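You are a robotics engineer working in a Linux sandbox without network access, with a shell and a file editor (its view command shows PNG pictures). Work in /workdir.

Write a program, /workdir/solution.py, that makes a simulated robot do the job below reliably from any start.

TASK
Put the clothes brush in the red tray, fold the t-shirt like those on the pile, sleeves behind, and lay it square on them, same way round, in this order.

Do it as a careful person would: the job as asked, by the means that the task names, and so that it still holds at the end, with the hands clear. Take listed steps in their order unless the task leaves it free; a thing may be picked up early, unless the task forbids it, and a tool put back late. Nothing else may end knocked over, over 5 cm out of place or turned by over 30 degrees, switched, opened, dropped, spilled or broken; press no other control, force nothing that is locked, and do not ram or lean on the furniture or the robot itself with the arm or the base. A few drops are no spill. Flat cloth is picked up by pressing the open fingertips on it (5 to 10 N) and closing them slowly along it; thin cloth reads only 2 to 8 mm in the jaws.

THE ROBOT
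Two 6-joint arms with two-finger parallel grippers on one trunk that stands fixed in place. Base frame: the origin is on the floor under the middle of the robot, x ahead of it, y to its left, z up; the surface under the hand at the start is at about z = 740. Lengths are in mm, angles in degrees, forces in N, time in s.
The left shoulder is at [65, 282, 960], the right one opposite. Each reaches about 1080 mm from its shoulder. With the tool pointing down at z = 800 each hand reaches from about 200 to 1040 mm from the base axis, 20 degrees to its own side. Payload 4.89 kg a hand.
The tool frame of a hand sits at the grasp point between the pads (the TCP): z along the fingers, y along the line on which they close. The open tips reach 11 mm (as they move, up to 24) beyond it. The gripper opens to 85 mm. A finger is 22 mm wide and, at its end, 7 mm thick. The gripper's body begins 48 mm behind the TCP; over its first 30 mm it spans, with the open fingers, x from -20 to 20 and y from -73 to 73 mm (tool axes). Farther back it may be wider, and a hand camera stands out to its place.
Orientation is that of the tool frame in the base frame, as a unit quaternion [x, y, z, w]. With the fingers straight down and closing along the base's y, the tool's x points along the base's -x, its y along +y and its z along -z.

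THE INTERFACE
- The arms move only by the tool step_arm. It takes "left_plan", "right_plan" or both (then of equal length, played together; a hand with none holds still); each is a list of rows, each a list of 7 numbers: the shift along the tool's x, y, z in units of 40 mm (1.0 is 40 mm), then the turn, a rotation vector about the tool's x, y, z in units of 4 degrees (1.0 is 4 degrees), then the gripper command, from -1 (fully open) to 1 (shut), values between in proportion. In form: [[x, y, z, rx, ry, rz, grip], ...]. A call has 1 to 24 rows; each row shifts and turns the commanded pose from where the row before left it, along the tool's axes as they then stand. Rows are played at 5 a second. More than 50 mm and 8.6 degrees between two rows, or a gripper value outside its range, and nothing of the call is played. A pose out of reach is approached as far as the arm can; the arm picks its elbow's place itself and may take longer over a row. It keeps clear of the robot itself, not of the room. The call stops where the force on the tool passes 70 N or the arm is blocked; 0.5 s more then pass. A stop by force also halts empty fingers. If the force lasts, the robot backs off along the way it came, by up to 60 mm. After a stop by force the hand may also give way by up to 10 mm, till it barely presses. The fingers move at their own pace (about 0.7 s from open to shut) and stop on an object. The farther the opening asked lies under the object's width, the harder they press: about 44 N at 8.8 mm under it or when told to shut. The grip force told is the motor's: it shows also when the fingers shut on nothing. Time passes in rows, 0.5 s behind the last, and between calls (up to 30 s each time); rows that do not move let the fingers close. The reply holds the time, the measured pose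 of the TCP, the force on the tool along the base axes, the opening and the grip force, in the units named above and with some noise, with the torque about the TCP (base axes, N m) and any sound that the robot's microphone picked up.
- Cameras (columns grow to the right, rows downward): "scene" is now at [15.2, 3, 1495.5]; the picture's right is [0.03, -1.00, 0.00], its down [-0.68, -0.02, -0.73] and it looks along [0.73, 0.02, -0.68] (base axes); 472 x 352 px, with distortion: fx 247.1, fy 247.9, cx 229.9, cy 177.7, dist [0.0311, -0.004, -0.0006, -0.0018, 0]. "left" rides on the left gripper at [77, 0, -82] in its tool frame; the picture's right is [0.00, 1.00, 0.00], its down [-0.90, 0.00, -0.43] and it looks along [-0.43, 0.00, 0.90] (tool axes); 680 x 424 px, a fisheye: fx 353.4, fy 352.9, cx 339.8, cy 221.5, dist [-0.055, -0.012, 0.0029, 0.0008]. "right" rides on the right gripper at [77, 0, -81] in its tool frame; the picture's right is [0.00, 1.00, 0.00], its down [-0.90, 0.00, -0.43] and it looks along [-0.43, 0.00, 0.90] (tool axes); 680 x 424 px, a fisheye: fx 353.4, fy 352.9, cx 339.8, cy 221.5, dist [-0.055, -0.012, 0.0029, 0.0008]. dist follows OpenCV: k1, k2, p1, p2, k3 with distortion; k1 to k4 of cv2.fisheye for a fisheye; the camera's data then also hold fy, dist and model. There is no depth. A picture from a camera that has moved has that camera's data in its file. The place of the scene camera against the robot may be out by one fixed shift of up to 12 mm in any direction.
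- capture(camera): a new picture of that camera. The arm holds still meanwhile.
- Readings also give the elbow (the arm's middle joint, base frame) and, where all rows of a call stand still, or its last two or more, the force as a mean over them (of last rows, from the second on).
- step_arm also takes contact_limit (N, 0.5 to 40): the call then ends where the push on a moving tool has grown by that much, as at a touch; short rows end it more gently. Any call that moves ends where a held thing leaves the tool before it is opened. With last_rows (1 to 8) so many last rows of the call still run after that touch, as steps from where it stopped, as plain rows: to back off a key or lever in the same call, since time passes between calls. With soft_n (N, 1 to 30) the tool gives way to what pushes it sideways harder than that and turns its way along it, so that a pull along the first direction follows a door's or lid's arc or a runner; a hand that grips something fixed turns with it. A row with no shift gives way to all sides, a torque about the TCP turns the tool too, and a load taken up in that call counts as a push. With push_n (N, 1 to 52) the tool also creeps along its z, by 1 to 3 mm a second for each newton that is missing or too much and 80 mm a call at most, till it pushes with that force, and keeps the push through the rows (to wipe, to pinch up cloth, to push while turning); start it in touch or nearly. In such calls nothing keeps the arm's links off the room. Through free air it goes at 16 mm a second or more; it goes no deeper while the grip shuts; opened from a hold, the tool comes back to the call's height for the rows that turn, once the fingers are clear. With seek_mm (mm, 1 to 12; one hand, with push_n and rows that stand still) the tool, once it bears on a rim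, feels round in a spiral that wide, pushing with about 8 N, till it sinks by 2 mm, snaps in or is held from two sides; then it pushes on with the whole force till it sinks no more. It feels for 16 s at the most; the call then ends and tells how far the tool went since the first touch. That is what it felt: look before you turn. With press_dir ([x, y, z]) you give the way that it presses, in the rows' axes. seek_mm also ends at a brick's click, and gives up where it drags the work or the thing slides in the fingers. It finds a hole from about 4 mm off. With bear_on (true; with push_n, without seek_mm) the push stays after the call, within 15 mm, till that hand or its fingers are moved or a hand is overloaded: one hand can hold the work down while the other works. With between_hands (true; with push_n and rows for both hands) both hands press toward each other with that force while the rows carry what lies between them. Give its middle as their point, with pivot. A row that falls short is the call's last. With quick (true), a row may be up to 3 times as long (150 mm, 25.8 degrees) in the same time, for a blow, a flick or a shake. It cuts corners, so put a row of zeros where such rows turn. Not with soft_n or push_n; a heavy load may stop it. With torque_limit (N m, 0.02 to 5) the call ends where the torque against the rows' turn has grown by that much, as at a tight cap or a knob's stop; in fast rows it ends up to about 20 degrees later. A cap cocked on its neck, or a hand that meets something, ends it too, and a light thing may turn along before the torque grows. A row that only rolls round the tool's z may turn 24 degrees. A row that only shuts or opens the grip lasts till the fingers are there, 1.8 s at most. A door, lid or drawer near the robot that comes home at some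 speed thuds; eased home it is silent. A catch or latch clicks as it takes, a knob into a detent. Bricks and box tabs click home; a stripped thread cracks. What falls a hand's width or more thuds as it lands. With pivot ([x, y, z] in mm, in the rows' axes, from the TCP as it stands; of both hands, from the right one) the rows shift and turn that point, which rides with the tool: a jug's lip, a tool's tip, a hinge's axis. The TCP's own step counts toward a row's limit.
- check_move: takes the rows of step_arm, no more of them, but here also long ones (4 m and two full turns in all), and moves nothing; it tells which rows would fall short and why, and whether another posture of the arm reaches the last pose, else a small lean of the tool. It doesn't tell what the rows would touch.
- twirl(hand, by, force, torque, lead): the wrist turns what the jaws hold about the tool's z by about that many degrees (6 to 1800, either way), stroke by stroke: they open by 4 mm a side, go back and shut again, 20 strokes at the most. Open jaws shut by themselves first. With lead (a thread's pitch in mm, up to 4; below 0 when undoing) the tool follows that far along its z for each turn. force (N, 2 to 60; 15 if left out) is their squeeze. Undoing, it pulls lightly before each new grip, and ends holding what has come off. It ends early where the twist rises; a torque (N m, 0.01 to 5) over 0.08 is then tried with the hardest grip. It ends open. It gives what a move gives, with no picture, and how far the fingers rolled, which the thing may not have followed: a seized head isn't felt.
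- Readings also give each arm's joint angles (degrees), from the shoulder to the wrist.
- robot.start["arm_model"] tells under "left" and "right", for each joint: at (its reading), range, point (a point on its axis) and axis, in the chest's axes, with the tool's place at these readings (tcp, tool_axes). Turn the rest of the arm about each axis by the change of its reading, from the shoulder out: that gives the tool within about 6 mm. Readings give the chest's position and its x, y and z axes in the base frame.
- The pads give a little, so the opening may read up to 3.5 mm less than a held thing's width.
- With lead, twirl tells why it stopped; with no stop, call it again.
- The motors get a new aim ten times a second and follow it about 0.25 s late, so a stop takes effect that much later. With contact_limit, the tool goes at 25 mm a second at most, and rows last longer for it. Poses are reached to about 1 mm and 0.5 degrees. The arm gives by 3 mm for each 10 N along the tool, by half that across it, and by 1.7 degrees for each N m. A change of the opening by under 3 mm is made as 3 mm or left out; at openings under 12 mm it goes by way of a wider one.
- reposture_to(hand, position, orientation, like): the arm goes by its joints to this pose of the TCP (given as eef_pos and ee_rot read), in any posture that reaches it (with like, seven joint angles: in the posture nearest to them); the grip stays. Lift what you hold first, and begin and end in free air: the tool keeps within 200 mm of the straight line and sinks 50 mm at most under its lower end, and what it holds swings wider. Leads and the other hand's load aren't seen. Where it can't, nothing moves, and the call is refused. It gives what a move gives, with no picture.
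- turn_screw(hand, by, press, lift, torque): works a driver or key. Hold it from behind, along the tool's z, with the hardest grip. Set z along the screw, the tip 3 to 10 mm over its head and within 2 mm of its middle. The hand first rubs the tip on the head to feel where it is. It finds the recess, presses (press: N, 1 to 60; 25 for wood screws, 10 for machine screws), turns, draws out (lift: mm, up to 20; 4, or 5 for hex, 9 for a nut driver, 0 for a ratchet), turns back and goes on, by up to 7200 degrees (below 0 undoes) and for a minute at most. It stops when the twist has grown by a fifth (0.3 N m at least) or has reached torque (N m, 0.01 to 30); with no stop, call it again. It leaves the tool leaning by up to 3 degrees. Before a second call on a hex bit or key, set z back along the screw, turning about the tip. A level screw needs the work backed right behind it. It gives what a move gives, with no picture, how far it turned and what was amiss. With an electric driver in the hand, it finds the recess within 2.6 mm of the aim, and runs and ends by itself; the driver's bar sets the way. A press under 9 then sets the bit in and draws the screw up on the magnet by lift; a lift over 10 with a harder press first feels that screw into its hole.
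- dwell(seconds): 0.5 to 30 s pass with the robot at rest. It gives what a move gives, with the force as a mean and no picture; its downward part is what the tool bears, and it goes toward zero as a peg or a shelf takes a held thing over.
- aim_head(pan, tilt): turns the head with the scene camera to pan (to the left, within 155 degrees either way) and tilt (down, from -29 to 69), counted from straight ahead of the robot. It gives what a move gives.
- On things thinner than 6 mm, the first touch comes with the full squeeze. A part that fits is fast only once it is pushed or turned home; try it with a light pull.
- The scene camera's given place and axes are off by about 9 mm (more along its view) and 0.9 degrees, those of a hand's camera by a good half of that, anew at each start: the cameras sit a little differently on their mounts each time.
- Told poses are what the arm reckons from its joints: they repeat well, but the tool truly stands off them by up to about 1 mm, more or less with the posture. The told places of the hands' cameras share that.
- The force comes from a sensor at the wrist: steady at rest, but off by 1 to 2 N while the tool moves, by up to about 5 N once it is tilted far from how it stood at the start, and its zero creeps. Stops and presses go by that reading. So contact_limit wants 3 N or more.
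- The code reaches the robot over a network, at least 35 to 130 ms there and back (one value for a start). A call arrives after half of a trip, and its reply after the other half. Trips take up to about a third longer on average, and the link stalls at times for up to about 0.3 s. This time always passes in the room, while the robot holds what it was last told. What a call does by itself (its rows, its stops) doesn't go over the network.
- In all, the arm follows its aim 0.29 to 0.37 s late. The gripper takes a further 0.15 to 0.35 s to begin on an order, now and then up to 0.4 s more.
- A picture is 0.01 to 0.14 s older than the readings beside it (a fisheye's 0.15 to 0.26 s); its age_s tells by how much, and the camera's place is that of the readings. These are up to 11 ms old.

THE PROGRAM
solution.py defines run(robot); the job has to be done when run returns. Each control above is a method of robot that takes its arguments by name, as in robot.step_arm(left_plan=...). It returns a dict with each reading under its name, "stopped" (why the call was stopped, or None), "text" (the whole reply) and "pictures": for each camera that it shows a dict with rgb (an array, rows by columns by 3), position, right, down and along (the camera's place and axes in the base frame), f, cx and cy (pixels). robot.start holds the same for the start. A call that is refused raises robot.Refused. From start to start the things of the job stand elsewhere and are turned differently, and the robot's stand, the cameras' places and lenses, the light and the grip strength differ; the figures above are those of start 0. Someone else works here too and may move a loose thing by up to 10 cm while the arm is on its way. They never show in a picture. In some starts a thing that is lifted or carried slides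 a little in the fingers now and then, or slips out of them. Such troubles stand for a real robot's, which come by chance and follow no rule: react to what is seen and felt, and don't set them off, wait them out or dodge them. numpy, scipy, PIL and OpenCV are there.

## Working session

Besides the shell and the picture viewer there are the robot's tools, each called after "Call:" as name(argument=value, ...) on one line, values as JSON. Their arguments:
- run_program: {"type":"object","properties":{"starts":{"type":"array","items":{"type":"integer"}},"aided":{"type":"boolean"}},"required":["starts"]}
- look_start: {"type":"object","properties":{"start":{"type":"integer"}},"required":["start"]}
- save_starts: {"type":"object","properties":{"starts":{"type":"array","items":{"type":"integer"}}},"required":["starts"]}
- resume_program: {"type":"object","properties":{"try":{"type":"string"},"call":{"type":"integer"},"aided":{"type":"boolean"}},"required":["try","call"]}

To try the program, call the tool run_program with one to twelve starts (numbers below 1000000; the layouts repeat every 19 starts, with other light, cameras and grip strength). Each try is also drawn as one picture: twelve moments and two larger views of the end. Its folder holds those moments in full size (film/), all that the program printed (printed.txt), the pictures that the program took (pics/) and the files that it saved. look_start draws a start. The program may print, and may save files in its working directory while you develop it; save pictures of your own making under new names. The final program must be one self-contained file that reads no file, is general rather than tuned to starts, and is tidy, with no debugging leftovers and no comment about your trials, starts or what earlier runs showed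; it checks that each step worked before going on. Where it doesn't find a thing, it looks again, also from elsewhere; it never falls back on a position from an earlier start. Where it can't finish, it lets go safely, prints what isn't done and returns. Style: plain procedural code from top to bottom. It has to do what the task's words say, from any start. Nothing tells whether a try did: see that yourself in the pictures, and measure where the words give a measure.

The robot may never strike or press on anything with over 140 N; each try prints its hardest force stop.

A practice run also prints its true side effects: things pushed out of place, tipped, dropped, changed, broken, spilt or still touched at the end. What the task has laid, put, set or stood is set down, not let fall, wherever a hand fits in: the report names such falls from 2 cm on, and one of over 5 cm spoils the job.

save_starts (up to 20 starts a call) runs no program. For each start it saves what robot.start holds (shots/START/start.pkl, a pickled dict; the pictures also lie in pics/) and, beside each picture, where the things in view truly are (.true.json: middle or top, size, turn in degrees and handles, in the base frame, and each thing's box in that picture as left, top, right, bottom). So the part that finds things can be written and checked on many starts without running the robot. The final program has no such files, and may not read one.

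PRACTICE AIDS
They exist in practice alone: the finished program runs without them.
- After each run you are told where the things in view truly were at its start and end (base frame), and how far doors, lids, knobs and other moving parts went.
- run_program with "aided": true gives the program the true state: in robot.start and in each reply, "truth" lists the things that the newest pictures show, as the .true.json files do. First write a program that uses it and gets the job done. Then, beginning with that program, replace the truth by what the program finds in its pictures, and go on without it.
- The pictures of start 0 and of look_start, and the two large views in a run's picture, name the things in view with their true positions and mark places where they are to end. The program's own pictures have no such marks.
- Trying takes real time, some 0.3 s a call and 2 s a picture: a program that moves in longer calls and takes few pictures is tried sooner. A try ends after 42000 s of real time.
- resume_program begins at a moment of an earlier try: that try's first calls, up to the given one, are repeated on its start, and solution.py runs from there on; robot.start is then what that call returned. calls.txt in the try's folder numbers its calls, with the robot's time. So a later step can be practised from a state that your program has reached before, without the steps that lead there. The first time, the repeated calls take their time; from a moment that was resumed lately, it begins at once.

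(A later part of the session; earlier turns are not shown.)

```bash
cd /workdir/dev; cat src/b_vision.py
```

```text
# ---------------------------------------------------------------- the cameras

def project(pic, P, widest=1.15):
    """Pixels of points; those out of sight get pixels far outside the picture."""
    d = P - pic["position"]
    x, y, z = d @ pic["right"], d @ pic["down"], d @ pic["along"]
    k = pic["dist"]
    if pic["model"] == "fisheye":
        r = np.hypot(x, y) + 1e-9
        t = np.arctan2(r, z)
        s = t * (1 + k[0] * t**2 + k[1] * t**4 + k[2] * t**6 + k[3] * t**8) / r
        u, v = x * s, y * s
        seen = t < widest
    else:
        seen = (z > 1) & (np.hypot(x, y) < 1.9 * z)
        x, y = x / np.maximum(z, 1), y / np.maximum(z, 1)
        r2 = x * x + y * y
        s = 1 + k[0] * r2 + k[1] * r2**2 + k[4] * r2**3
        u = x * s + 2 * k[2] * x * y + k[3] * (r2 + 2 * x * x)
        v = y * s + k[2] * (r2 + 2 * y * y) + 2 * k[3] * x * y
    uv = np.stack([u * pic["f"] + pic["cx"], v * pic["fy"] + pic["cy"]], -1)
    return np.where(seen[..., None], uv, -1000.0)


def rays(pic, uv):
    """Sight lines through a list of pixels."""
    K = np.array([[pic["f"], 0, pic["cx"]], [0, pic["fy"], pic["cy"]], [0, 0, 1]])
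    undistort = cv2.fisheye.undistortPoints if pic["model"] == "fisheye" else cv2.undistortPoints
    n = undistort(np.array(uv, float).reshape(-1, 1, 2), K, np.array(pic["dist"], float))[:, 0]
    return n[:, :1] * pic["right"] + n[:, 1:] * pic["down"] + pic["along"]


def remount(pic, error):
    """A camera's place, and the turn of its axes, when it sits off its mount by this shift and turn (its own axes)."""
    axes = np.column_stack([pic["right"], pic["down"], pic["along"]])
    return pic["position"] + axes @ error[:3], Rot.from_rotvec(axes @ np.radians(error[3:])).as_matrix()


def hidden_by(h, pic):
    """Pixels of a hand's camera that show its own fingers or lie at the rim of the lens."""
    v, u = np.indices(pic["rgb"].shape[:2])
    hidden = (np.hypot(u - pic["cx"], v - pic["cy"]) > 0.95 * pic["f"]).astype(np.uint8)
    half = opening(h) / 2
    tip = 27 - 0.3 * half
    boxes = ((14, (half - 2, half + 13), (-25, tip)), (17, (half - 2, half + 32), (-50, tip - 44)), (20, (-2, 75), (-60, -46)))
    for x, ys, zs in boxes:
        for side in (-1, 1):
            box = np.array([(a, side * b, c) for a in (-x, x) for b in ys for c in zs]) @ ori(h).T + pos(h)
            cv2.fillConvexPoly(hidden, cv2.convexHull(project(pic, box, 1.5).astype(np.int32)), 1)
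    hidden[:2] = hidden[-2:] = hidden[:, :2] = hidden[:, -2:] = 1
    return hidden > 0


def look(camera):
    """A new picture, with the camera's place corrected, its colours, and for a hand what it can't see."""
    shot = S["robot"].capture(camera=camera)  # DEV
    S["truth"] = shot.get("truth")  # DEV
    pic = shot["pictures"][camera]  # DEV
    pic = S["robot"].capture(camera=camera)["pictures"][camera]  # FINAL
    if camera in S["mount"]:
        pic["position"], turn = remount(pic, S["mount"][camera])
        pic.update({axis: turn @ pic[axis] for axis in ("right", "down", "along")})
    pic["smooth"] = cv2.GaussianBlur(pic["rgb"].astype(np.float32) / 255, (0, 0), 0.8)
    pic["hsv"] = cv2.split(cv2.cvtColor(pic["smooth"], cv2.COLOR_RGB2HSV))
    if camera in HANDS:
        pic["hidden"] = hidden_by(camera, pic)
        open("tools.txt", "a").write(f"{camera} {opening(camera)}\n")  # DEV
    return pic


def view(h, spot, height=430.0):
    go({h: hover(h, spot, 0, height), "mm": 130}, {h: (), "rows": 1})
    return look(h)


def sample(image, uv, outside=False):
    u, v = np.rint(uv[..., 0]).astype(int), np.rint(uv[..., 1]).astype(int)
    inside = (u >= 0) & (v >= 0) & (u < image.shape[1]) & (v < image.shape[0])
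    return np.where(inside, image[np.clip(v, 0, image.shape[0] - 1), np.clip(u, 0, image.shape[1] - 1)], outside)


def ground(z, mm, front=440.0):
    """Points of a level grid over the table."""
    x, y = np.meshgrid(np.arange(front, 1300, mm), np.arange(-700, 1000, mm), indexing="ij")
    return np.stack([x, y, np.full_like(x, z)], -1)


def patch(pose, a, b, z):
    """Points of a level grid in the axes of a flat pose."""
    return world(pose, a[:, None, None], b[None, :, None], z)


def largest(mask):
    labels = ndimage.label(mask)[0]
    return labels == np.bincount(labels.ravel(), minlength=2)[1:].argmax() + 1


# ---------------------------------------------------------------- colours

def teal(pic):
    hue, sat, val = pic["hsv"]
    return ndimage.binary_opening((hue > 150) & (hue < 199) & (sat > 0.25) & (sat * val > 0.025), np.ones((2, 2)))


def cloth(pic):
    """Teal fabric with its print."""
    return ndimage.binary_fill_holes(ndimage.binary_closing(np.pad(teal(pic), 3, "edge"), iterations=2))[3:-3, 3:-3]


def red(pic):
    hue, sat, val = pic["hsv"]
    return ndimage.binary_fill_holes(((hue < 18) | (hue > 345)) & (sat > 0.55) & (val > 0.12))


def brown(pic):
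    """The brush's wood, which is redder than the table's and less red than the tray."""
    hue, sat, val = pic["hsv"]
    fabric = cloth(pic)
    redness = np.log((pic["smooth"][..., 0] + 0.01) / (pic["smooth"][..., 1] + 0.01))
    uv = project(pic, ground(TABLE, 15, EDGE + 20)[:35, 15:])
    bare = sample(~fabric & ~pic["hidden"] & (hue > 20) & (hue < 110), uv)
    table = np.median(sample(redness, uv)[bare]) if bare.any() else 0.1
    wood = (hue > 3) & (hue < 36) & (val > 0.08) & np.where(fabric, sat > 0.3, redness > table + 0.16)
    tray = ndimage.binary_dilation(ndimage.binary_opening(red(pic), iterations=12), np.ones((3, 3)), iterations=6)
    return ndimage.binary_fill_holes(ndimage.binary_opening(wood & ~tray, iterations=2))


# ---------------------------------------------------------------- finding the rigid things

def rim_rays(pic, mask, shape, pose):
    """Sight lines to the part of the mask's rim that belongs to a thing at about this pose."""
    fine = cv2.resize(mask.astype(np.uint8), None, fx=3, fy=3, interpolation=cv2.INTER_NEAREST)
    rims = cv2.findContours(fine, cv2.RETR_EXTERNAL, cv2.CHAIN_APPROX_NONE)[0]
    uv = (np.vstack([rim[::3, 0] for rim in rims if len(rim) > 60] + [np.zeros((1, 2))]) - 1) / 3
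    d = rays(pic, uv)[~sample(ndimage.binary_dilation(pic["hidden"], iterations=3), uv, True)]
    d = d[d[:, 2] < -0.05]
    d = d * (shape["top"] - pic["position"][2]) / d[:, 2:]
    close = np.abs(outside_of(pic["position"] + d, pose, shape["half"], shape["round"])) < 12 + 0.2 * shape["half"][1]
    if shape is PILE:
        close &= local(pic["position"] + d, pose)[:, 0] < 135
    return d[close]


def misfit(eye, rim, shape, pose):
    """How far sight lines pass outside a thing."""
    top, foot = (eye + rim * (shape[level] - eye[2]) / rim[:, 2:] for level in ("top", "foot"))
    half = np.array(shape["half"])
    return np.minimum(outside_of(top, pose, half, shape["round"]), outside_of(foot, pose, half - shape["taper"], shape["round"]))


def collar_way(pic, pose):
    """Azimuth of a folded shirt's collar end: the white lettering lies in the other half."""
    hue, sat, val = pic["hsv"]
    a = np.arange(-130, 131, 3.0)
    uv = project(pic, patch(pose, a, np.arange(-90, 91, 3.0), PILE["top"]))
    white = sample((sat < 0.25) & (val > np.median(sample(val, uv))) & ~pic["hidden"], uv).sum(1)
    return wrap(pose[2] + (180 if white.sum() > 60 and white @ a > 0 else 0))


def find(pic, mask, shape, near=None):
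    """The flat pose of a thing of known shape that shows as the mask, or None."""
    half, mm = np.array(shape["half"]), 4.0 if shape["half"][0] > 80 else 2.0
    G = ground(shape["top"], mm)
    if near is not None:
        i, j = np.nonzero(np.abs(G[..., :2] - near[:2]).max(-1) < half[0] + 190)
        G = G[i.min():i.max(), j.min():j.max()]
    uv = project(pic, G)
    votes = np.where(sample(pic["hidden"], uv, True), 0, 2.0 * sample(mask, uv) - 1).astype(np.float32)
    n = int(np.hypot(*half) * 1.25 / mm)
    window = np.stack(np.meshgrid(*[np.arange(-n, n + 1) * mm] * 2, indexing="ij"), -1)
    guesses = []
    for az in np.arange(-90, 90, 7.5):
        d = outside_of(window, vec(0, 0, az), half, shape["round"])
        inner, band = d < 0, (d > 0.08 * half[1]) & (d < 0.35 * half[1])
        kernel = (inner / inner.sum() - 0.6 * band / band.sum()).astype(np.float32)
        score = cv2.filter2D(votes, -1, kernel, borderType=cv2.BORDER_CONSTANT)
        guesses.append((score.max(), *G.reshape(-1, 3)[score.argmax(), :2], az))
    if max(guesses)[0] < 0.8:
        return None
    pose = vec(*max(guesses)[1:])
    if shape is PILE:
        pose[2] = collar_way(pic, pose)
    rim = rim_rays(pic, mask, shape, pose)
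    if len(rim) < 30:
        return None

    def errors(q):
        return np.append(misfit(pic["position"], rim, shape, q) - q[3], 0.1 * np.sqrt(len(rim)) * q[3])

    return optimize.least_squares(errors, np.append(pose, 0), loss="soft_l1", f_scale=1.5).x[:3]


def pile_in(pic):
    return find(pic, cloth(pic), PILE, S.get("pile"))


def tray_in(pic):
    """The tray's pose and whether the brush lies in it, or None."""
    pose = find(pic, red(pic), TRAY)
    if pose is None:
        return None
    hue = pic["hsv"][0]
    inside = patch(pose, np.arange(-72, 73, 3.0), np.arange(-40, 41, 3.0), 770)
    return pose, sample((hue > 11) & (hue < 36), project(pic, inside)).mean() > 0.07


def brush_in(pic):
    """The brush's pose, upright or on its side, and the level that it lies on; or None."""
    wood = brown(pic)
    for shape in (BRUSH, TIPPED_BRUSH):
        for level in (PILE_TOP, TABLE):
            pose = find(pic, wood, {**shape, **{k: shape[k] + level - PILE_TOP for k in ("top", "foot")}})
            if pose is not None and pose[0] > EDGE and (off_pile(pose) < 0) == (level == PILE_TOP):
                return pose, level
    return None


def search(name, finder, hand, spot, height=430.0):
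    """Look for a thing at a spot, then all over the table."""
    for h, where in [(hand, spot)] + [(h, (850, y * SIDE[h])) for y in (400, 50, 700) for h in HANDS]:
        found = finder(view(h, where, height))
        if found is not None:
            return found
        log("  not seen:", name, h, where)  # DEV
        go(rest(*HANDS))
        height = 430.0
    raise Trouble(f"the {name} isn't found")


def see_pile():
    S["pile"] = search("pile", pile_in, "right", S["pile"][:2] - (70, 0))
    log("  pile", S["pile"].round(1), truths("folded teal t-shirt"))  # DEV
    return S["pile"]


def see_tray():
    """Find the tray anew; returns whether the brush lies in it."""
    S["tray"], filled = search("tray", tray_in, "left", S["tray"], 300)
    log("  tray", S["tray"].round(1), filled, truths("red tray"))  # DEV
    return filled


def calibrate(h, colour, shape, pose):
    """Find how a hand's camera really sits on its mount, from several views of one rigid thing."""
    views = []
    for back, side, rise, spin in ((70, 0, 110, 0), (30, 60, 300, 85), (0, -50, 130, -70), (30, -60, 300, -85), (150, 0, 350, 0)):
        p = vec(pose[0] - back, pose[1] + side, shape["top"] + rise)
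        go({h: within(h, p, tool(0, 10, spin)), "mm": 130}, {h: (), "rows": 2})
        pic = look(h)
        pose = pose if views else find(pic, colour(pic), shape, pose)
        if pose is None:
            return False
        views.append((pic, rim_rays(pic, colour(pic), shape, pose)[::2]))

    def errors(q):
        parts = [q[:3] / 3.0, q[3:6] / 0.3, q[9:] / 3.0]
        for pic, rim in views:
            eye, turn = remount(pic, q[:6])
            e = misfit(eye, rim @ turn.T, shape, q[6:9]) - q[9] - q[10] * np.linalg.norm(rim, axis=1) / pic["f"]
            parts.append(np.sign(e) * np.sqrt(np.log1p(e * e)) * 8 / np.sqrt(len(rim) + 16))
        return np.concatenate(parts)

    fit = optimize.least_squares(errors, np.concatenate([np.zeros(6), pose, np.zeros(2)]))
    log("calibrated", h, fit.x.round(1), "cost", round(fit.cost, 1), [len(rim) for _, rim in views])  # DEV
    if min(len(rim) for _, rim in views) > 15 and np.abs(fit.x[:3]).max() < 20 and np.abs(fit.x[3:6]).max() < 1.6:
        S["mount"][h] = fit.x[:6]
    return h in S["mount"]


# ---------------------------------------------------------------- seeing the shirt

def pile_cover(pic):
    """Where the pile shows in a picture."""
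    box = [patch(S["pile"], np.linspace(-200, 200, 9), np.linspace(-155, 155, 9), z) for z in (TABLE - 2, PILE_TOP + 6)]
    uv = project(pic, np.reshape(box, (-1, 3)), 1.5)
    uv = uv[uv[:, 0] > -900]
    cover = np.zeros(pic["rgb"].shape[:2], np.uint8)
    if len(uv) > 2:
        cv2.fillConvexPoly(cover, cv2.convexHull(uv.astype(np.int32)), 1)
    return ndimage.binary_dilation(cover, iterations=2 if pic["model"] == "fisheye" else 6)


def shirt_map(pic, z=TABLE + 4):
    """A grid over the table, the part of it that the shirt covers, and the part that can't be seen."""
    G = ground(z, GRID, EDGE - 24)
    uv = project(pic, G)
    unseen = sample(pic["hidden"] | pile_cover(pic), uv, True)
    return G, largest(ndimage.binary_opening(sample(cloth(pic), uv) & ~unseen)), unseen


def can_pinch(h, P):
    """Which points of the table a hand reaches with little lean, clear of the pile and the table's edge."""
    return (np.linalg.norm((P - arm_base(h))[..., :2], axis=-1) < 995) & (off_pile(P) > 35) & (P[..., 0] > EDGE + 10)


def shirt_in(pic):
    """A point well inside the shirt and the hand that reaches it, or None."""
    G, shirt, _ = shirt_map(pic)
    inner = ndimage.binary_erosion(shirt, iterations=7)
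    for h in ("right", "left"):
        P = G[inner & can_pinch(h, G)]
        if len(P) > 30:
            return nearest(P, P.mean(0)), h
    return None


def hanging_length(x, z):
    """How far the shirt hangs down from hands at this x and height."""
    pic = look("scene")
    v, u = np.nonzero(largest(ndimage.binary_opening(cloth(pic) & ~pile_cover(pic), iterations=2)))
    if len(u) < 200:
        raise Trouble("the shirt isn't seen hanging")
    d = rays(pic, np.stack([u, v], -1))
    heights = pic["position"][2] + d[:, 2] * (x - pic["position"][0]) / d[:, 0]
    return z - heights[heights < heights.min() + 8].mean()


def edge_along(P, origin, way):
    """Where a line from the origin along a way leaves the points."""
    on_line = P[np.linalg.norm(np.cross(P - origin, way), axis=1) < 2 * GRID]
    if not len(on_line):
        raise Trouble("the shirt's edge isn't seen")
    return origin + way * np.max((on_line - origin) @ way)


def on_cloth(pose, a, b):
    """Like world, for a pose whose fourth number is the shear of the fabric."""
    return world(pose, a, b + pose[3] * a)


def match(pic, line, az, spread, tolerance):
    """The pose of a piece of the shirt's outline, which has the cloth on its left and is turned to about az; or None."""
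    G, shirt, unseen = shirt_map(pic)
    rim = shirt & ndimage.binary_dilation(~shirt & ~unseen)
    if not rim.any():
        return None
    distance = ndimage.distance_transform_edt(~rim)
    depth = GRID * ndimage.gaussian_filter(np.where(shirt, 0.5 + distance, 0.5 - distance), 0.6)
    P = np.vstack([np.linspace(a, b, max(5, int(np.linalg.norm(b - a) / 14)), endpoint=False) for a, b in zip(line, line[1:])])
    along = np.gradient(P, axis=0)
    inward = along[:, ::-1] * (-1, 1) / np.linalg.norm(along, axis=1, keepdims=True)

    def at(grid, Q):
        return ndimage.map_coordinates(grid, np.moveaxis((Q[..., :2] - G[0, 0, :2]) / GRID, -1, 0), order=1, mode="nearest")

    def errors(q):
        Q = on_cloth(q, P[:, :1], P[:, 1:])
        e = np.where(at(1.0 * unseen, Q) > 0.5, 4.0, at(depth, Q))
        return np.append(5 * np.sign(e) * np.sqrt(np.log1p(e * e / 25)), 60 * q[3])

    spots, guesses = G[distance < 3][::3, :2], []
    for turn in np.arange(az - spread, az + spread + 1, 3.0):
        cost = 0
        for inset in (-6, 6):
            Q = spots[:, None] + (P + inset * inward) @ rot(Z, turn)[:2, :2].T
            cost += np.minimum(np.abs(at(depth, Q) - inset), 9).mean(1)
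        guesses.append((cost.min(), (*spots[cost.argmin()], turn, 0.0)))
    fits = [optimize.least_squares(errors, guess, x_scale=(1, 1, 0.5, 0.01)) for _, guess in sorted(guesses)[:10]]
    fit = min(fits, key=lambda f: f.cost)
    log("  match", fit.x.round(2), "rms", np.sqrt(np.mean(fit.fun**2)).round(1))  # DEV
    return fit.x if np.sqrt(np.mean(fit.fun**2)) < tolerance else None


def shows_print(pic, collar):
    """Whether the chest under this collar shows the dots and the lettering."""
    val = pic["hsv"][2]
    uv = project(pic, patch(collar, np.arange(-290, -170, 2.0), np.arange(-90, 40, 2.0), TABLE + 4))
    return sample(cloth(pic) & ~teal(pic) & ~pic["hidden"] & (val > np.median(sample(val, uv))), uv).mean() > 0.03


def print_pose(pic, z, on_pile):
    """The pose of the arc of five dots on the chest, turned toward the collar, on or off the pile; or None."""
    hue, sat, val = pic["hsv"]
    G = ground(z, 2.0)
    uv = project(pic, G)
    chest = sample(cloth(pic) & ~pic["hidden"] & (sat > 0.3), uv) & ((off_pile(G) < 18) == on_pile)
    hues = sample(hue, uv, 0.0)
    places, dots = [], []
    for place, (low, high) in zip((2, 1, 0, -1, -2), DOT_HUES):
        dot = largest(ndimage.binary_opening(chest & ((hues - low) % 360 < (high - low) % 360), iterations=2))
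        if 250 < 4 * dot.sum() < 1400:
            places.append(complex(6.7 - 5.6 * abs(place), 27 * place))
            dots.append(complex(*G[dot].mean(0)[:2]))
    if len(dots) < 3:
        return None
    turn, middle = np.polyfit(places, dots, 1)
    error = np.abs(turn * np.array(places) + middle - dots).max()
    log("  dots", len(dots), np.round(middle), "scale", abs(turn).round(2), "error", error.round(1))  # DEV
    if not 0.85 < abs(turn) < 1.15 or error > 6:
        return None
    return vec(middle.real, middle.imag, np.angle(turn, deg=True))
```

```bash
cd /workdir/dev; cat src/c_job.py
```

```text
# ---------------------------------------------------------------- the brush, the tray and the pile

def survey():
    """Find the things, and calibrate the hands' cameras on the brush and the tray."""
    S["pile"] = search("pile", pile_in, "right", (850, -370))
    for attempt in range(2):
        S["brush"], level = search("brush", brush_in, "right", S["pile"])
        shape = {**BRUSH, **{k: BRUSH[k] + level - PILE_TOP for k in ("top", "foot")}}
        if calibrate("right", brown, shape, S["brush"]):
            break
    see_pile()
    for attempt in range(2):
        S["tray"] = search("tray", tray_in, "left", (800, 430))[0]
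        if calibrate("left", red, TRAY, S["tray"]):
            break
    see_tray()


def grip_brush(h, pose, level):
    """Grip the brush across its back; returns how high the hand is over what the brush lies on."""
    p = vec(*pose[:2], level + 25)
    go({h: (*within(h, p + 80 * Z, tool(square(pose[2])), heading(pose[2] + 90)), gap(72))}, {h: (p + 32 * Z,), "mm": 35})
    go({h: (p,)}, contact_limit=8)
    go({h: (None, None, gap(24)), "rows": 1})
    if not 26 < opening(h) < 50:
        raise Trouble("the brush isn't in the hand")
    return pos(h)[2] - level


def pass_brush(under):
    """Carry the brush low over the table from the right hand's side to the left hand's."""
    p, low = pos("right"), TABLE + under + 22
    go({"right": (p + 18 * Z,), "mm": 18},
       {"right": (vec(672, p[1], p[2] + 18), tool(75)), "mm": 50},
       {"right": (vec(672, max(p[1], -140), low), tool(90)), "mm": 50},
       {"right": (vec(675, 120, low), tool(60)), "mm": 60},
       {"right": (vec(690, 200, low), tool(30)), "mm": 50})
    lower_to_touch("right", TABLE + under)
    let_go("right", 70)


def set_brush_in(tray):
    """Set the brush down in the tray or, if it meets the tray's rim, back where it lay."""
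    p = pos("left")
    go({"left": (p + 55 * Z,), "mm": 30}, {"left": (world(tray, 0, 6, p[2] + 55), tool(square(tray[2]))), "mm": 50})
    lower_to_touch("left", p[2] + 4)
    if pos("left")[2] > p[2] + 26:
        go({"left": (pos("left") + 45 * Z,), "mm": 30}, {"left": (vec(*p[:2], pos("left")[2] + 45),), "mm": 50})
        lower_to_touch("left", p[2])
    let_go("left", 52, 60)


def brush_to_tray():
    spot = S["brush"]
    for attempt in range(10):
        h = "left" if spot[1] > 50 else "right"
        brush, level = search("brush", brush_in, h, spot, 280)
        h = "left" if brush[1] > 50 else "right"
        log("  brush", brush.round(), level, truths("clothes brush"))  # DEV
        go(rest(OTHER[h]))
        try:
            if level == TABLE and off_pile(brush) < 55:
                drag(h, vec(*brush[:2], TABLE + 38), square(brush[2]), SHUT, 45 * unit(vec(*(brush - S["pile"])[:2], 0)), 6)
            elif h == "right":
                pass_brush(grip_brush(h, brush, level))
            else:
                grip_brush(h, brush, level)
                set_brush_in(S["tray"])
        except Trouble as trouble:
            print(f"Looking for the brush again: {trouble}.")
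            let_go(h, 72)
        spot = S["brush"] = pos(h)
        if h == "left" and see_tray():
            return
        if h == "right" and spot[1] > 50:
            go(rest("right"))
    raise Trouble("the brush can't be brought into the tray")


def move_tray(goal):
    """Slide the tray by one of its long walls. Its place is where it is first taken hold of."""
    for wall in (-52, 52) * 3:
        tray = S["tray"]
        try:
            go({"left": (world(tray, 0, wall, 840), tool(tray[2]), gap(32))}, {"left": (world(tray, 0, wall, 803),), "mm": 30})
            go({"left": (world(tray, 0, wall, 783),)}, contact_limit=8)
            go({"left": (None, None, SHUT), "rows": 1})
            if holds("left"):
                S.setdefault("tray_home", tray)
                go({"left": (world(goal, 0, wall, 785), tool(goal[2])), "mm": 50})
        except Trouble as trouble:
            print(f"Looking for the tray again: {trouble}.")
        let_go("left", 32)
        S["tray"] = pos("left")
        see_tray()
        if np.linalg.norm((S["tray"] - goal)[:2]) < 20 and abs(square(S["tray"][2] - goal[2])) < 20:
            return
    raise Trouble("the tray can't be moved")


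def return_tray():
    if "tray_home" in S:
        go(rest("right"))
        see_tray()
        move_tray(S["tray_home"])
        del S["tray_home"]


def fetch_pile(shirt):
    """Press the open fingertips on the pile and slide it beside the shirt, where both hands reach all of it."""
    go(rest("left"))
    pose = see_pile()
    S.setdefault("pile_home", pose)
    clear = [y for y in range(-200, -310, -5) if outside_of(shirt, vec(725, y, pose[2]), PILE["half"]).min() > 14]
    goal = vec(725, max(clear, default=-310))
    for attempt in range(4):
        drag("right", world(pose, 15, 0, PILE["top"]), pose[2], OPEN, vec(*(goal - pose[:2]), 0), 14)
        S["pile"] = vec(*goal, pose[2])
        pose = see_pile()
        if np.linalg.norm(goal - pose[:2]) < 16:
            return
    raise Trouble("the pile can't be moved")


def return_pile():
    """Push the pile back to its place with the tips of the open fingers, along its own axes."""
    if "pile_home" not in S:
        return
    for attempt in range(5):
        pose = S["pile"]
        a, b = local(S["pile_home"], pose)
        if np.hypot(a, b) < 18 + 5 * attempt:
            del S["pile_home"]
            return
        for way, half, length in ((pose[2] + 90 * np.sign(b), 143, abs(b)), (pose[2], 186, a)):
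            if length > 10:
                d, R = heading(way), tool(way, 10)
                p = vec(*pose[:2], TABLE + 7.5) - (half + 10) * d - 11 * R[:, 2]
                go({"right": (p - 35 * d + 130 * Z, R, OPEN)}, {"right": (p - 35 * d,), "mm": 40},
                   {"right": (p + length * d,), "mm": 20}, {"right": (p + (length - 30) * d,), "mm": 30},
                   {"right": (p + (length - 40) * d + 130 * Z,)})
                pose = S["pile"] = pose + vec(*(length * d)[:2], 0)
        see_pile()
    raise Trouble("the pile can't be pushed back")


# ---------------------------------------------------------------- handling cloth

def pinch_axes(h, p, az, tilt=0.0):
    return within(h, p + 58 * Z, tool(az, tilt), heading(az + 90))[1]


def pinch(spots):
    """Press the fingertips on the cloth and close them along it; returns whether all hands hold it.

    spots gives for each hand a point, the azimuth of the ridge to raise, and perhaps a tilt.
    """
    poses = {}
    for h, (p, *lean) in spots.items():
        R = pinch_axes(h, p, *lean)
        poses[h] = (p - 21 * R[:, 2] + (8 + 11 * np.hypot(R[0, 2], R[1, 2])) * Z, R)
    log("  pinch", {h: (p.round(), round(az)) for h, (p, az, *_) in spots.items()})  # DEV
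    go({h: (p + 50 * Z, R, gap(50)) for h, (p, R) in poses.items()}, {**poses, "mm": 30})
    grips = [gap(50)] * 2 + np.linspace(gap(50), SHUT, 4).tolist()
    step({h: [[0, 0, 0, 0, 0, 0, grip] for grip in grips] for h in spots}, push_n=7)
    say("pinched")  # DEV
    return all(holds(h) for h in spots)


def unpinch(*hands):
    go({**{h: (pos(h) + 5 * Z, None, gap(50)) for h in hands}, "rows": 3}, {h: (pos(h) + 60 * Z,) for h in hands})


def carry(h, x, y, z):
    """A pose for a hand that holds cloth, with the pinched ridge pointing at the other hand."""
    return within(h, vec(x, y, z), tool(-90 * SIDE[h]))


def holding(h, p, R):
    """The pose that puts the shut fingertips at p."""
    R = within(h, p - 24 * R[:, 2], R)[1]
    return p - 24 * R[:, 2], R


def stretch(width, x, y, z, mm=100, skew=0):
    """A frame with both hands carrying the cloth this far apart."""
    return {**{h: carry(h, x + skew * SIDE[h], y + 0.5 * width * SIDE[h], z) for h in HANDS}, "mm": mm}


def tighten(most):
    """Move the hands apart till the cloth between them pulls."""
    way = unit(pos("left") - pos("right"))
    go({**{h: (pos(h) + 0.5 * most * SIDE[h] * way,) for h in HANDS}, "mm": 5}, contact_limit=3)
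    say(f"taut {span():.0f}")  # DEV


def lay_down(*hands):
    """Frames in which hands that are low over the table let go of the cloth and rise clear of it."""
    low = {h: vec(*pos(h)[:2], np.clip(TABLE + 60, pos(h)[2] - 50, pos(h)[2])) for h in hands}
    return {**{h: (low[h], None, OPEN) for h in hands}, "rows": 3}, {h: (pos(h) + 100 * Z - 40 * X,) for h in hands}


def free_hands():
    """Take the hands that hold nothing out of the way; returns those that hold cloth."""
    step({h: [[0, 0, 0, 0, 0, 0, S["grip"][h]]] * 3 for h in HANDS})
    held = [h for h in HANDS if holds(h)]
    for h in HANDS:
        if h not in held:
            go({h: (None, None, gap(50)), "rows": 1}, {h: (vec(*pos(h)[:2], max(pos(h)[2], 920)),)}, rest(h))
    return held


def heap(held):
    """Let the shirt down in the middle of the table from the hands that hold it."""
    h = held[-1]
    if len(held) > 1:
        go({"left": (None, None, OPEN), "rows": 3}, {"left": (pos("left") + 60 * Z + 50 * unit(pos("left") - pos("right")),)})
        go(rest("left"))
    halfway = 0.5 * (pos(h) + vec(720, 140, 0))
    go({h: carry(h, *halfway[:2], max(pos(h)[2], 1150))}, {h: carry(h, 720, 140, 1570)}, {h: (), "rows": 3},
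       {h: carry(h, 770, 120, 1450)}, {h: carry(h, 900, 80, 850)})
    go(*lay_down(h), rest(h))


def pick_up():
    """Pinch the shirt wherever it lies; if it isn't on the table it is on the pile. Returns the hand."""
    for attempt in range(3):
        try:
            spot, h = search("shirt", shirt_in, "right", (780, 0))
        except Trouble:
            spot, h = world(S["pile"], 0, 0, STACK_TOP), "right"
        go(rest(OTHER[h]), {h: hover(h, spot)})
        if pinch({h: (spot, azimuth(spot - arm_base(h)))}):
            return h
        unpinch(h)
    raise Trouble("the shirt can't be picked up")


def start_over():
    """Bring the shirt back to the middle of the table and the pile back to its place."""
    heap(free_hands() or [pick_up()])
    see_pile()
    return_pile()


# ---------------------------------------------------------------- opening the shirt out

def take_tip(h, az, pic=None):
    """Pinch the tip of the shirt that points away from the azimuth az. The hand already hovers near it."""
    for attempt in range(4):
        G, shirt, unseen = shirt_map(look(h) if attempt or pic is None else pic)
        tr("tip")  # DEV
        P = G[shirt & can_pinch(h, G)]
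        if len(P) < 150:
            go({h: hover(h, pos(h), az, 430)})
            continue
        tip = farthest(P, -heading(az))
        if attempt < 2 and np.linalg.norm(G[unseen] - tip, axis=1).min() < 12:
            go({h: hover(h, tip - 50 * heading(az), az, 300)})
            continue
        inward = unit(P[np.linalg.norm(P - tip, axis=1) < 60].mean(0) - tip)
        if pinch({h: (tip + 24 * inward - 4 * Z, az + np.clip(wrap(azimuth(inward) - az), -40, 40))}):
            return
        go({h: (pos(h) + 30 * Z, None, gap(40))}, {h: hover(h, tip, az)})
    raise Trouble("the shirt's tip can't be pinched")


def take_tail():
    """Hang the shirt from the right hand, draw it out over the table, and pinch its far end with the left."""
    p, y = pos("right"), 140
    go({"right": carry("right", 0.5 * (p[0] + 720), 0.7 * p[1] + 0.3 * y, 1150), "mm": 120},
       {"right": carry("right", 720, y, 1570), **rest("left")})
    length = np.clip(hanging_length(740, 1570) + 30, 300, 780)
    tr(f"hang {length:.0f}")  # DEV
    go({"right": carry("right", 740, y - 15, TABLE + length + 15), "mm": 130},
       {"right": carry("right", 755, y - 0.6 * length, TABLE + 0.6 * length)},
       {"right": carry("right", 760, y - length - 40, 890), "left": hover("left", vec(750, y - 50), -90)})
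    take_tip("left", -90)


def lay_from_both():
    """Hang the shirt between the hands and lay it down away from the robot."""
    width, y = span(), 200.0
    go(stretch(width - 40, 720, 0.3 * (pos("left") + pos("right"))[1], 1000), stretch(width, 660, y, 1380), wait())
    drop = np.clip(hanging_length(670, 1380) + 25, 300, 620)
    tr(f"diagonal {width:.0f} {drop:.0f}")  # DEV
    go(stretch(width, 665, y, TABLE + drop + 10), stretch(width, 990, y, TABLE + max(drop - 290, 130), 70),
       stretch(width - 10, 990, y, TABLE + 130, 70))


def take_sleeves():
    """Pass the shirt's tips between the hands till it lies on its face and each hand holds a sleeve.

    The tip that hangs lowest from a sleeve is a corner of the hem, and the other way round.
    """
    go(rest("left") | {"right": hover("right", vec(800, 0), 0, 330)})
    for turn in range(6):
        take_tip("right", 0)
        take_tail()
        diagonal = span() > 620
        lay_from_both()
        if diagonal:
            go(*lay_down("left"), {"left": hover("left", vec(750, 170), 0, 350), "mm": 130}, wait())
            pic = look("left")
            tr("laid")  # DEV
            collar = match(pic, NECKLINE, -135, 21, 2.4)
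            if collar is not None and not shows_print(pic, collar):
                take_tip("left", collar[2] + 110, pic)
                return
            go(*lay_down("right"), rest("left"))
        else:
            go(*lay_down(*HANDS), rest("left"))
        go({"right": hover("right", vec(750, 90), 0, 330), "mm": 130}, wait())
    raise Trouble("the shirt doesn't open out")


def lay_flat():
    """Hang the shirt by its sleeves and draw it up over the table's front edge, face up, till its hem is on the table."""
    width = span()
    go(stretch(width - 30, 820, FLAT_Y, 1000), stretch(width - 10, 650, FLAT_Y, 1340))
    tighten(max(770 - width, 20))
    width = span() - 10
    look("scene"); tr("sleeves")  # DEV
    if not 630 < width < 745:
        raise Trouble("the shirt doesn't hang by its sleeves")
    path = ((560, 580, 45), (555, 440, 45), (1028, 190, 55), (1072, 100, 40))
    go(*[stretch(width, x, FLAT_Y, TABLE + height, mm, skew=10) for x, height, mm in path])
    go(*lay_down(*HANDS))


# ---------------------------------------------------------------- folding

def take_cross_fold():
    """Pinch the two side seams where the cross fold is to be; returns how far the hands are turned toward each other."""
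    go({**{h: hover(h, vec(720, FLAT_Y + 200 * SIDE[h]), 0, 300) for h in HANDS}, "mm": 130}, wait())
    corners = {h: match(look(h), HEM_CORNERS[h], 0, 24, 3.0) for h in HANDS}
    tr("flat")  # DEV
    if any(corner is None or corner[0] < EDGE - 16 for corner in corners.values()):
        raise Trouble("a corner of the hem isn't seen on the table")
    spots = {h: on_cloth(corners[h], HEM_TO_FOLD, -16 * SIDE[h]) for h in HANDS}
    line = spots["left"] - spots["right"]
    if not 400 < np.linalg.norm(line) < 470:
        raise Trouble("the shirt doesn't lie open")
    for slant in (60, 50, 40, 30, 20):
        turns = {h: azimuth(line) - 90 - slant * SIDE[h] for h in HANDS}
        if all(-pinch_axes(h, spots[h], turns[h])[2, 2] > np.cos(np.radians(29)) for h in HANDS):
            if not pinch({h: (spots[h], turns[h]) for h in HANDS}):
                raise Trouble("the side seams aren't in the hands")
            return slant
    raise Trouble("the side seams lie too far away")


def fold_across(slant):
    """Lift the shirt by its cross fold and lay it down toward the robot, with the hem under the chest."""
    def at(pose, a, height, mm):
        tips = {h: world(pose, a, SIDE[h] * width / 2, TABLE + height) for h in HANDS}
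        return {**{h: holding(h, tips[h], tool(pose[2] - slant * SIDE[h])) for h in HANDS}, "mm": mm}

    line = fingertips("left") - fingertips("right")
    width = np.linalg.norm(line) - 8
    lying = vec(*(fingertips("right") + line / 2)[:2], azimuth(line) - 90)
    go(at(lying, -20, 200, 70), at(HALF_FOLD, 360, LENGTH + 70, 70))
    tighten(60)
    width = np.linalg.norm(fingertips("left") - fingertips("right")) - 8
    look("scene"); tr("across")  # DEV
    path = ((425, LENGTH + 5, 30), (405, 315, 25), (300, 300, 30), (0, 12, 40))
    go(*[at(HALF_FOLD, *point) for point in path])
    back = -heading(HALF_FOLD[2])
    go({**{h: (pos(h) + 8 * back, None, gap(50)) for h in HANDS}, "rows": 3},
       {**{h: (pos(h) + 20 * back + 70 * Z,) for h in HANDS}, "mm": 35},
       rest("right") | {"left": hover("left", world(HALF_FOLD, 150, -40), 0, 400)}, wait())


def measure_half():
    """Check the half-folded shirt; returns the points that it covers and both ends of its right fold line."""
    pic = look("left")
    tr("half")  # DEV
    chest = print_pose(pic, TABLE + 8, on_pile=False)
    if chest is None:
        raise Trouble("the print isn't seen on top")
    G, shirt, _ = shirt_map(pic, TABLE + 8)
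    P = G[shirt]
    right, left = (edge_along(P, world(chest, 0, b, TABLE + 8), -heading(chest[2])) for b in (FOLD_LINE, -FOLD_LINE))
    skew = wrap(azimuth(left - right) - 90 - chest[2])
    chest[2] += skew / 2
    length = DOTS_TO_COLLAR - local((left + right) / 2, chest)[0]
    hem_out = local(P, chest)[:, 0].max() - DOTS_TO_COLLAR
    log("  half: chest", local(chest, HALF_FOLD).round(), (chest[2] - HALF_FOLD[2]).round(1), "skew", skew.round(1), "length", length.round(), "extent", local(P, chest).min(0).round(), local(P, chest).max(0).round())  # DEV
    if abs(length - LENGTH) > 16 or abs(skew) > 6 or hem_out > 10:
        raise Trouble(f"the cross fold is off ({length:.0f} mm long, {skew:.0f} degrees askew, hem {hem_out:.0f} mm out)")
    ends = {"left": world(chest, local(right, chest)[0] + 22, FOLD_LINE), "right": world(chest, DOTS_TO_COLLAR - 90, FOLD_LINE)}
    return P, ends


def take_fold_line(ends):
    """Pinch all layers at both ends of the right fold line: the left hand at the cross fold, the right by the shoulder."""
    az = azimuth(ends["right"] - ends["left"])
    go({"left": (ends["left"] + vec(-60, 80, 200), tool(az, 22), gap(50)),
        "right": (*within("right", ends["right"] + vec(0, -60, 200), tool(az)), gap(50))})
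    spots = {"left": (ends["left"], az, 22), "right": (ends["right"], az)}
    hands = HANDS
    for attempt in range(3):
        pinch({h: spots[h] for h in hands})
        hands = [h for h in HANDS if opening(h) < 4.2]
        if not hands:
            return
        unpinch(*hands)
    raise Trouble("not all layers are in the hands")


def fold_sides():
    """Lay the shirt's left side on the pile face down, turn back over it, and set the right fold on the pile's edge."""
    def at(pose, b, z, mm):
        return {"left": holding("left", world(pose, near, b, z), tool(pose[2], 10)),
                "right": holding("right", world(pose, near + length, b, z), rot(heading(pose[2]), 15) @ tool(pose[2])),
                "mm": mm}

    pile, near = S["pile"], -149
    line = fingertips("right") - fingertips("left")
    length = np.linalg.norm(line) - 5
    lying = vec(*(fingertips("left") - near * unit(line))[:2], azimuth(line))
    go(at(lying, 10, TABLE + 150, 50), at(lying, -40, TABLE + 420, 70), at(vec(750, -50, -10), 0, PILE_TOP + 550, 70))
    tighten(50)
    length = np.linalg.norm(fingertips("left") - fingertips("right")) - 11
    look("scene"); tr("line")  # DEV
    go(at(pile, -72, PILE_TOP + 545, 40), wait(4))
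    for path in (((-68, 499, 20), (82, 372, 40), (198, 253, 30)), ((17 - WIDTH / 2, 12, 35),)):
        go(*[at(pile, b, PILE_TOP + height, mm) for b, height, mm in path])
    out = heading(pile[2] - 90)
    go({**{h: (pos(h) + 14 * out, None, gap(40)) for h in HANDS}, "rows": 3},
       {**{h: (pos(h) + 20 * out + 90 * Z,) for h in HANDS}, "mm": 35}, rest("left"))


def check_stack():
    """Measure the folded shirt against the pile under it."""
    pile = S["pile"]
    pic = view("right", pile[:2] - (70, 0))
    tr("stack")  # DEV
    chest = print_pose(pic, STACK_TOP, on_pile=True)
    if chest is None:
        raise Trouble("the print isn't seen on top of the pile")
    a, b = np.arange(-260, 261, 2.0), np.arange(-220, 221, 2.0)
    stack = largest(sample(cloth(pic), project(pic, patch(pile, a, b, STACK_TOP))))
    A, B = np.meshgrid(a, b, indexing="ij")
    left, right = (np.where(stack, side * B, 0).max(1)[np.abs(a + 15) < 150] for side in (1, -1))
    near = np.where(stack, -A, 0).max(0)[np.abs(b) < 125]
    far = np.where(stack, A, 0).max()
    over = max(left.max() - WIDTH / 2, right.max() - WIDTH / 2, near.max() - 183, far - 180)
    bulge = max(edge.max() - np.median(edge) for edge in (left, right, near))
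    shift = local(chest, pile) - (-30, 0)
    turn = wrap(chest[2] - pile[2])
    log("  stack: left", np.median(left), left.max(), "right", np.median(right), right.max(), "near", np.median(near), near.max(), "far", far, "shift", shift.round(), "turn", turn.round(1))  # DEV
    measures = f"{np.abs(shift).max():.0f} mm off centre, {turn:.0f} degrees askew, edges up to {over:.0f} mm out"
    if over > 19 or bulge > 14 or left.max() + right.max() > WIDTH + 24 or np.abs(shift).max() > 18 or abs(turn) > 5:
        raise Trouble(f"the shirt isn't neat on the pile ({measures})")
    print(f"The shirt lies folded on the pile: {measures}.")


def fold_shirt():
    stage("take_sleeves")  # DEV
    take_sleeves()
    stage("lay_flat")  # DEV
    lay_flat()
    stage("cross fold")  # DEV
    fold_across(take_cross_fold())
    shirt, ends = measure_half()
    stage("fetch_pile")  # DEV
    fetch_pile(shirt)
    take_fold_line(ends)
    stage("fold_sides")  # DEV
    fold_sides()
    check_stack()


def fold_till_neat():
    for attempt in range(10):
        try:
            if attempt:
                start_over()
            fold_shirt()
            return
        except Trouble as trouble:
            print(f"The shirt isn't done yet: {trouble}.")
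            say("TROUBLE"); look("scene"); tr("trouble"); give_up_early(attempt)  # DEV
    raise Trouble("the shirt doesn't come out neat")


# ---------------------------------------------------------------- the job

def clear_hands():
    """Put down what the hands still hold, and take them out of the way."""
    held = free_hands()
    if held:
        heap(held)


def check_brush():
    if not see_tray():
        brush_to_tray()


def run(robot):
    S.clear()
    S.update(robot=robot, reply=robot.start, grip={h: OPEN for h in HANDS}, mount={})
    undone = ["the brush isn't in the tray", "the shirt isn't neatly folded on the pile"]
    try:
        survey()
        brush_to_tray()
        undone.pop(0)
        move_tray(TRAY_ASIDE)
        fold_till_neat()
        undone.pop(0)
    except Trouble as trouble:
        print(f"Giving up: {trouble}.")
    closing = [(clear_hands, "the hands aren't clear"), (return_pile, "the pile isn't back in its place"),
               (return_tray, "the tray isn't back in its place")]
    if not undone:
        closing.append((check_brush, "the brush isn't in the tray"))
    for action, failure in closing + closing[:1]:
        stage(action.__name__)  # DEV
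        try:
            action()
        except Trouble as trouble:
            undone.append(f"{failure} ({trouble})")
    look("scene"); tr("end")  # DEV
    print("Not done: " + "; ".join(undone) + "." if undone else "Done.")
```

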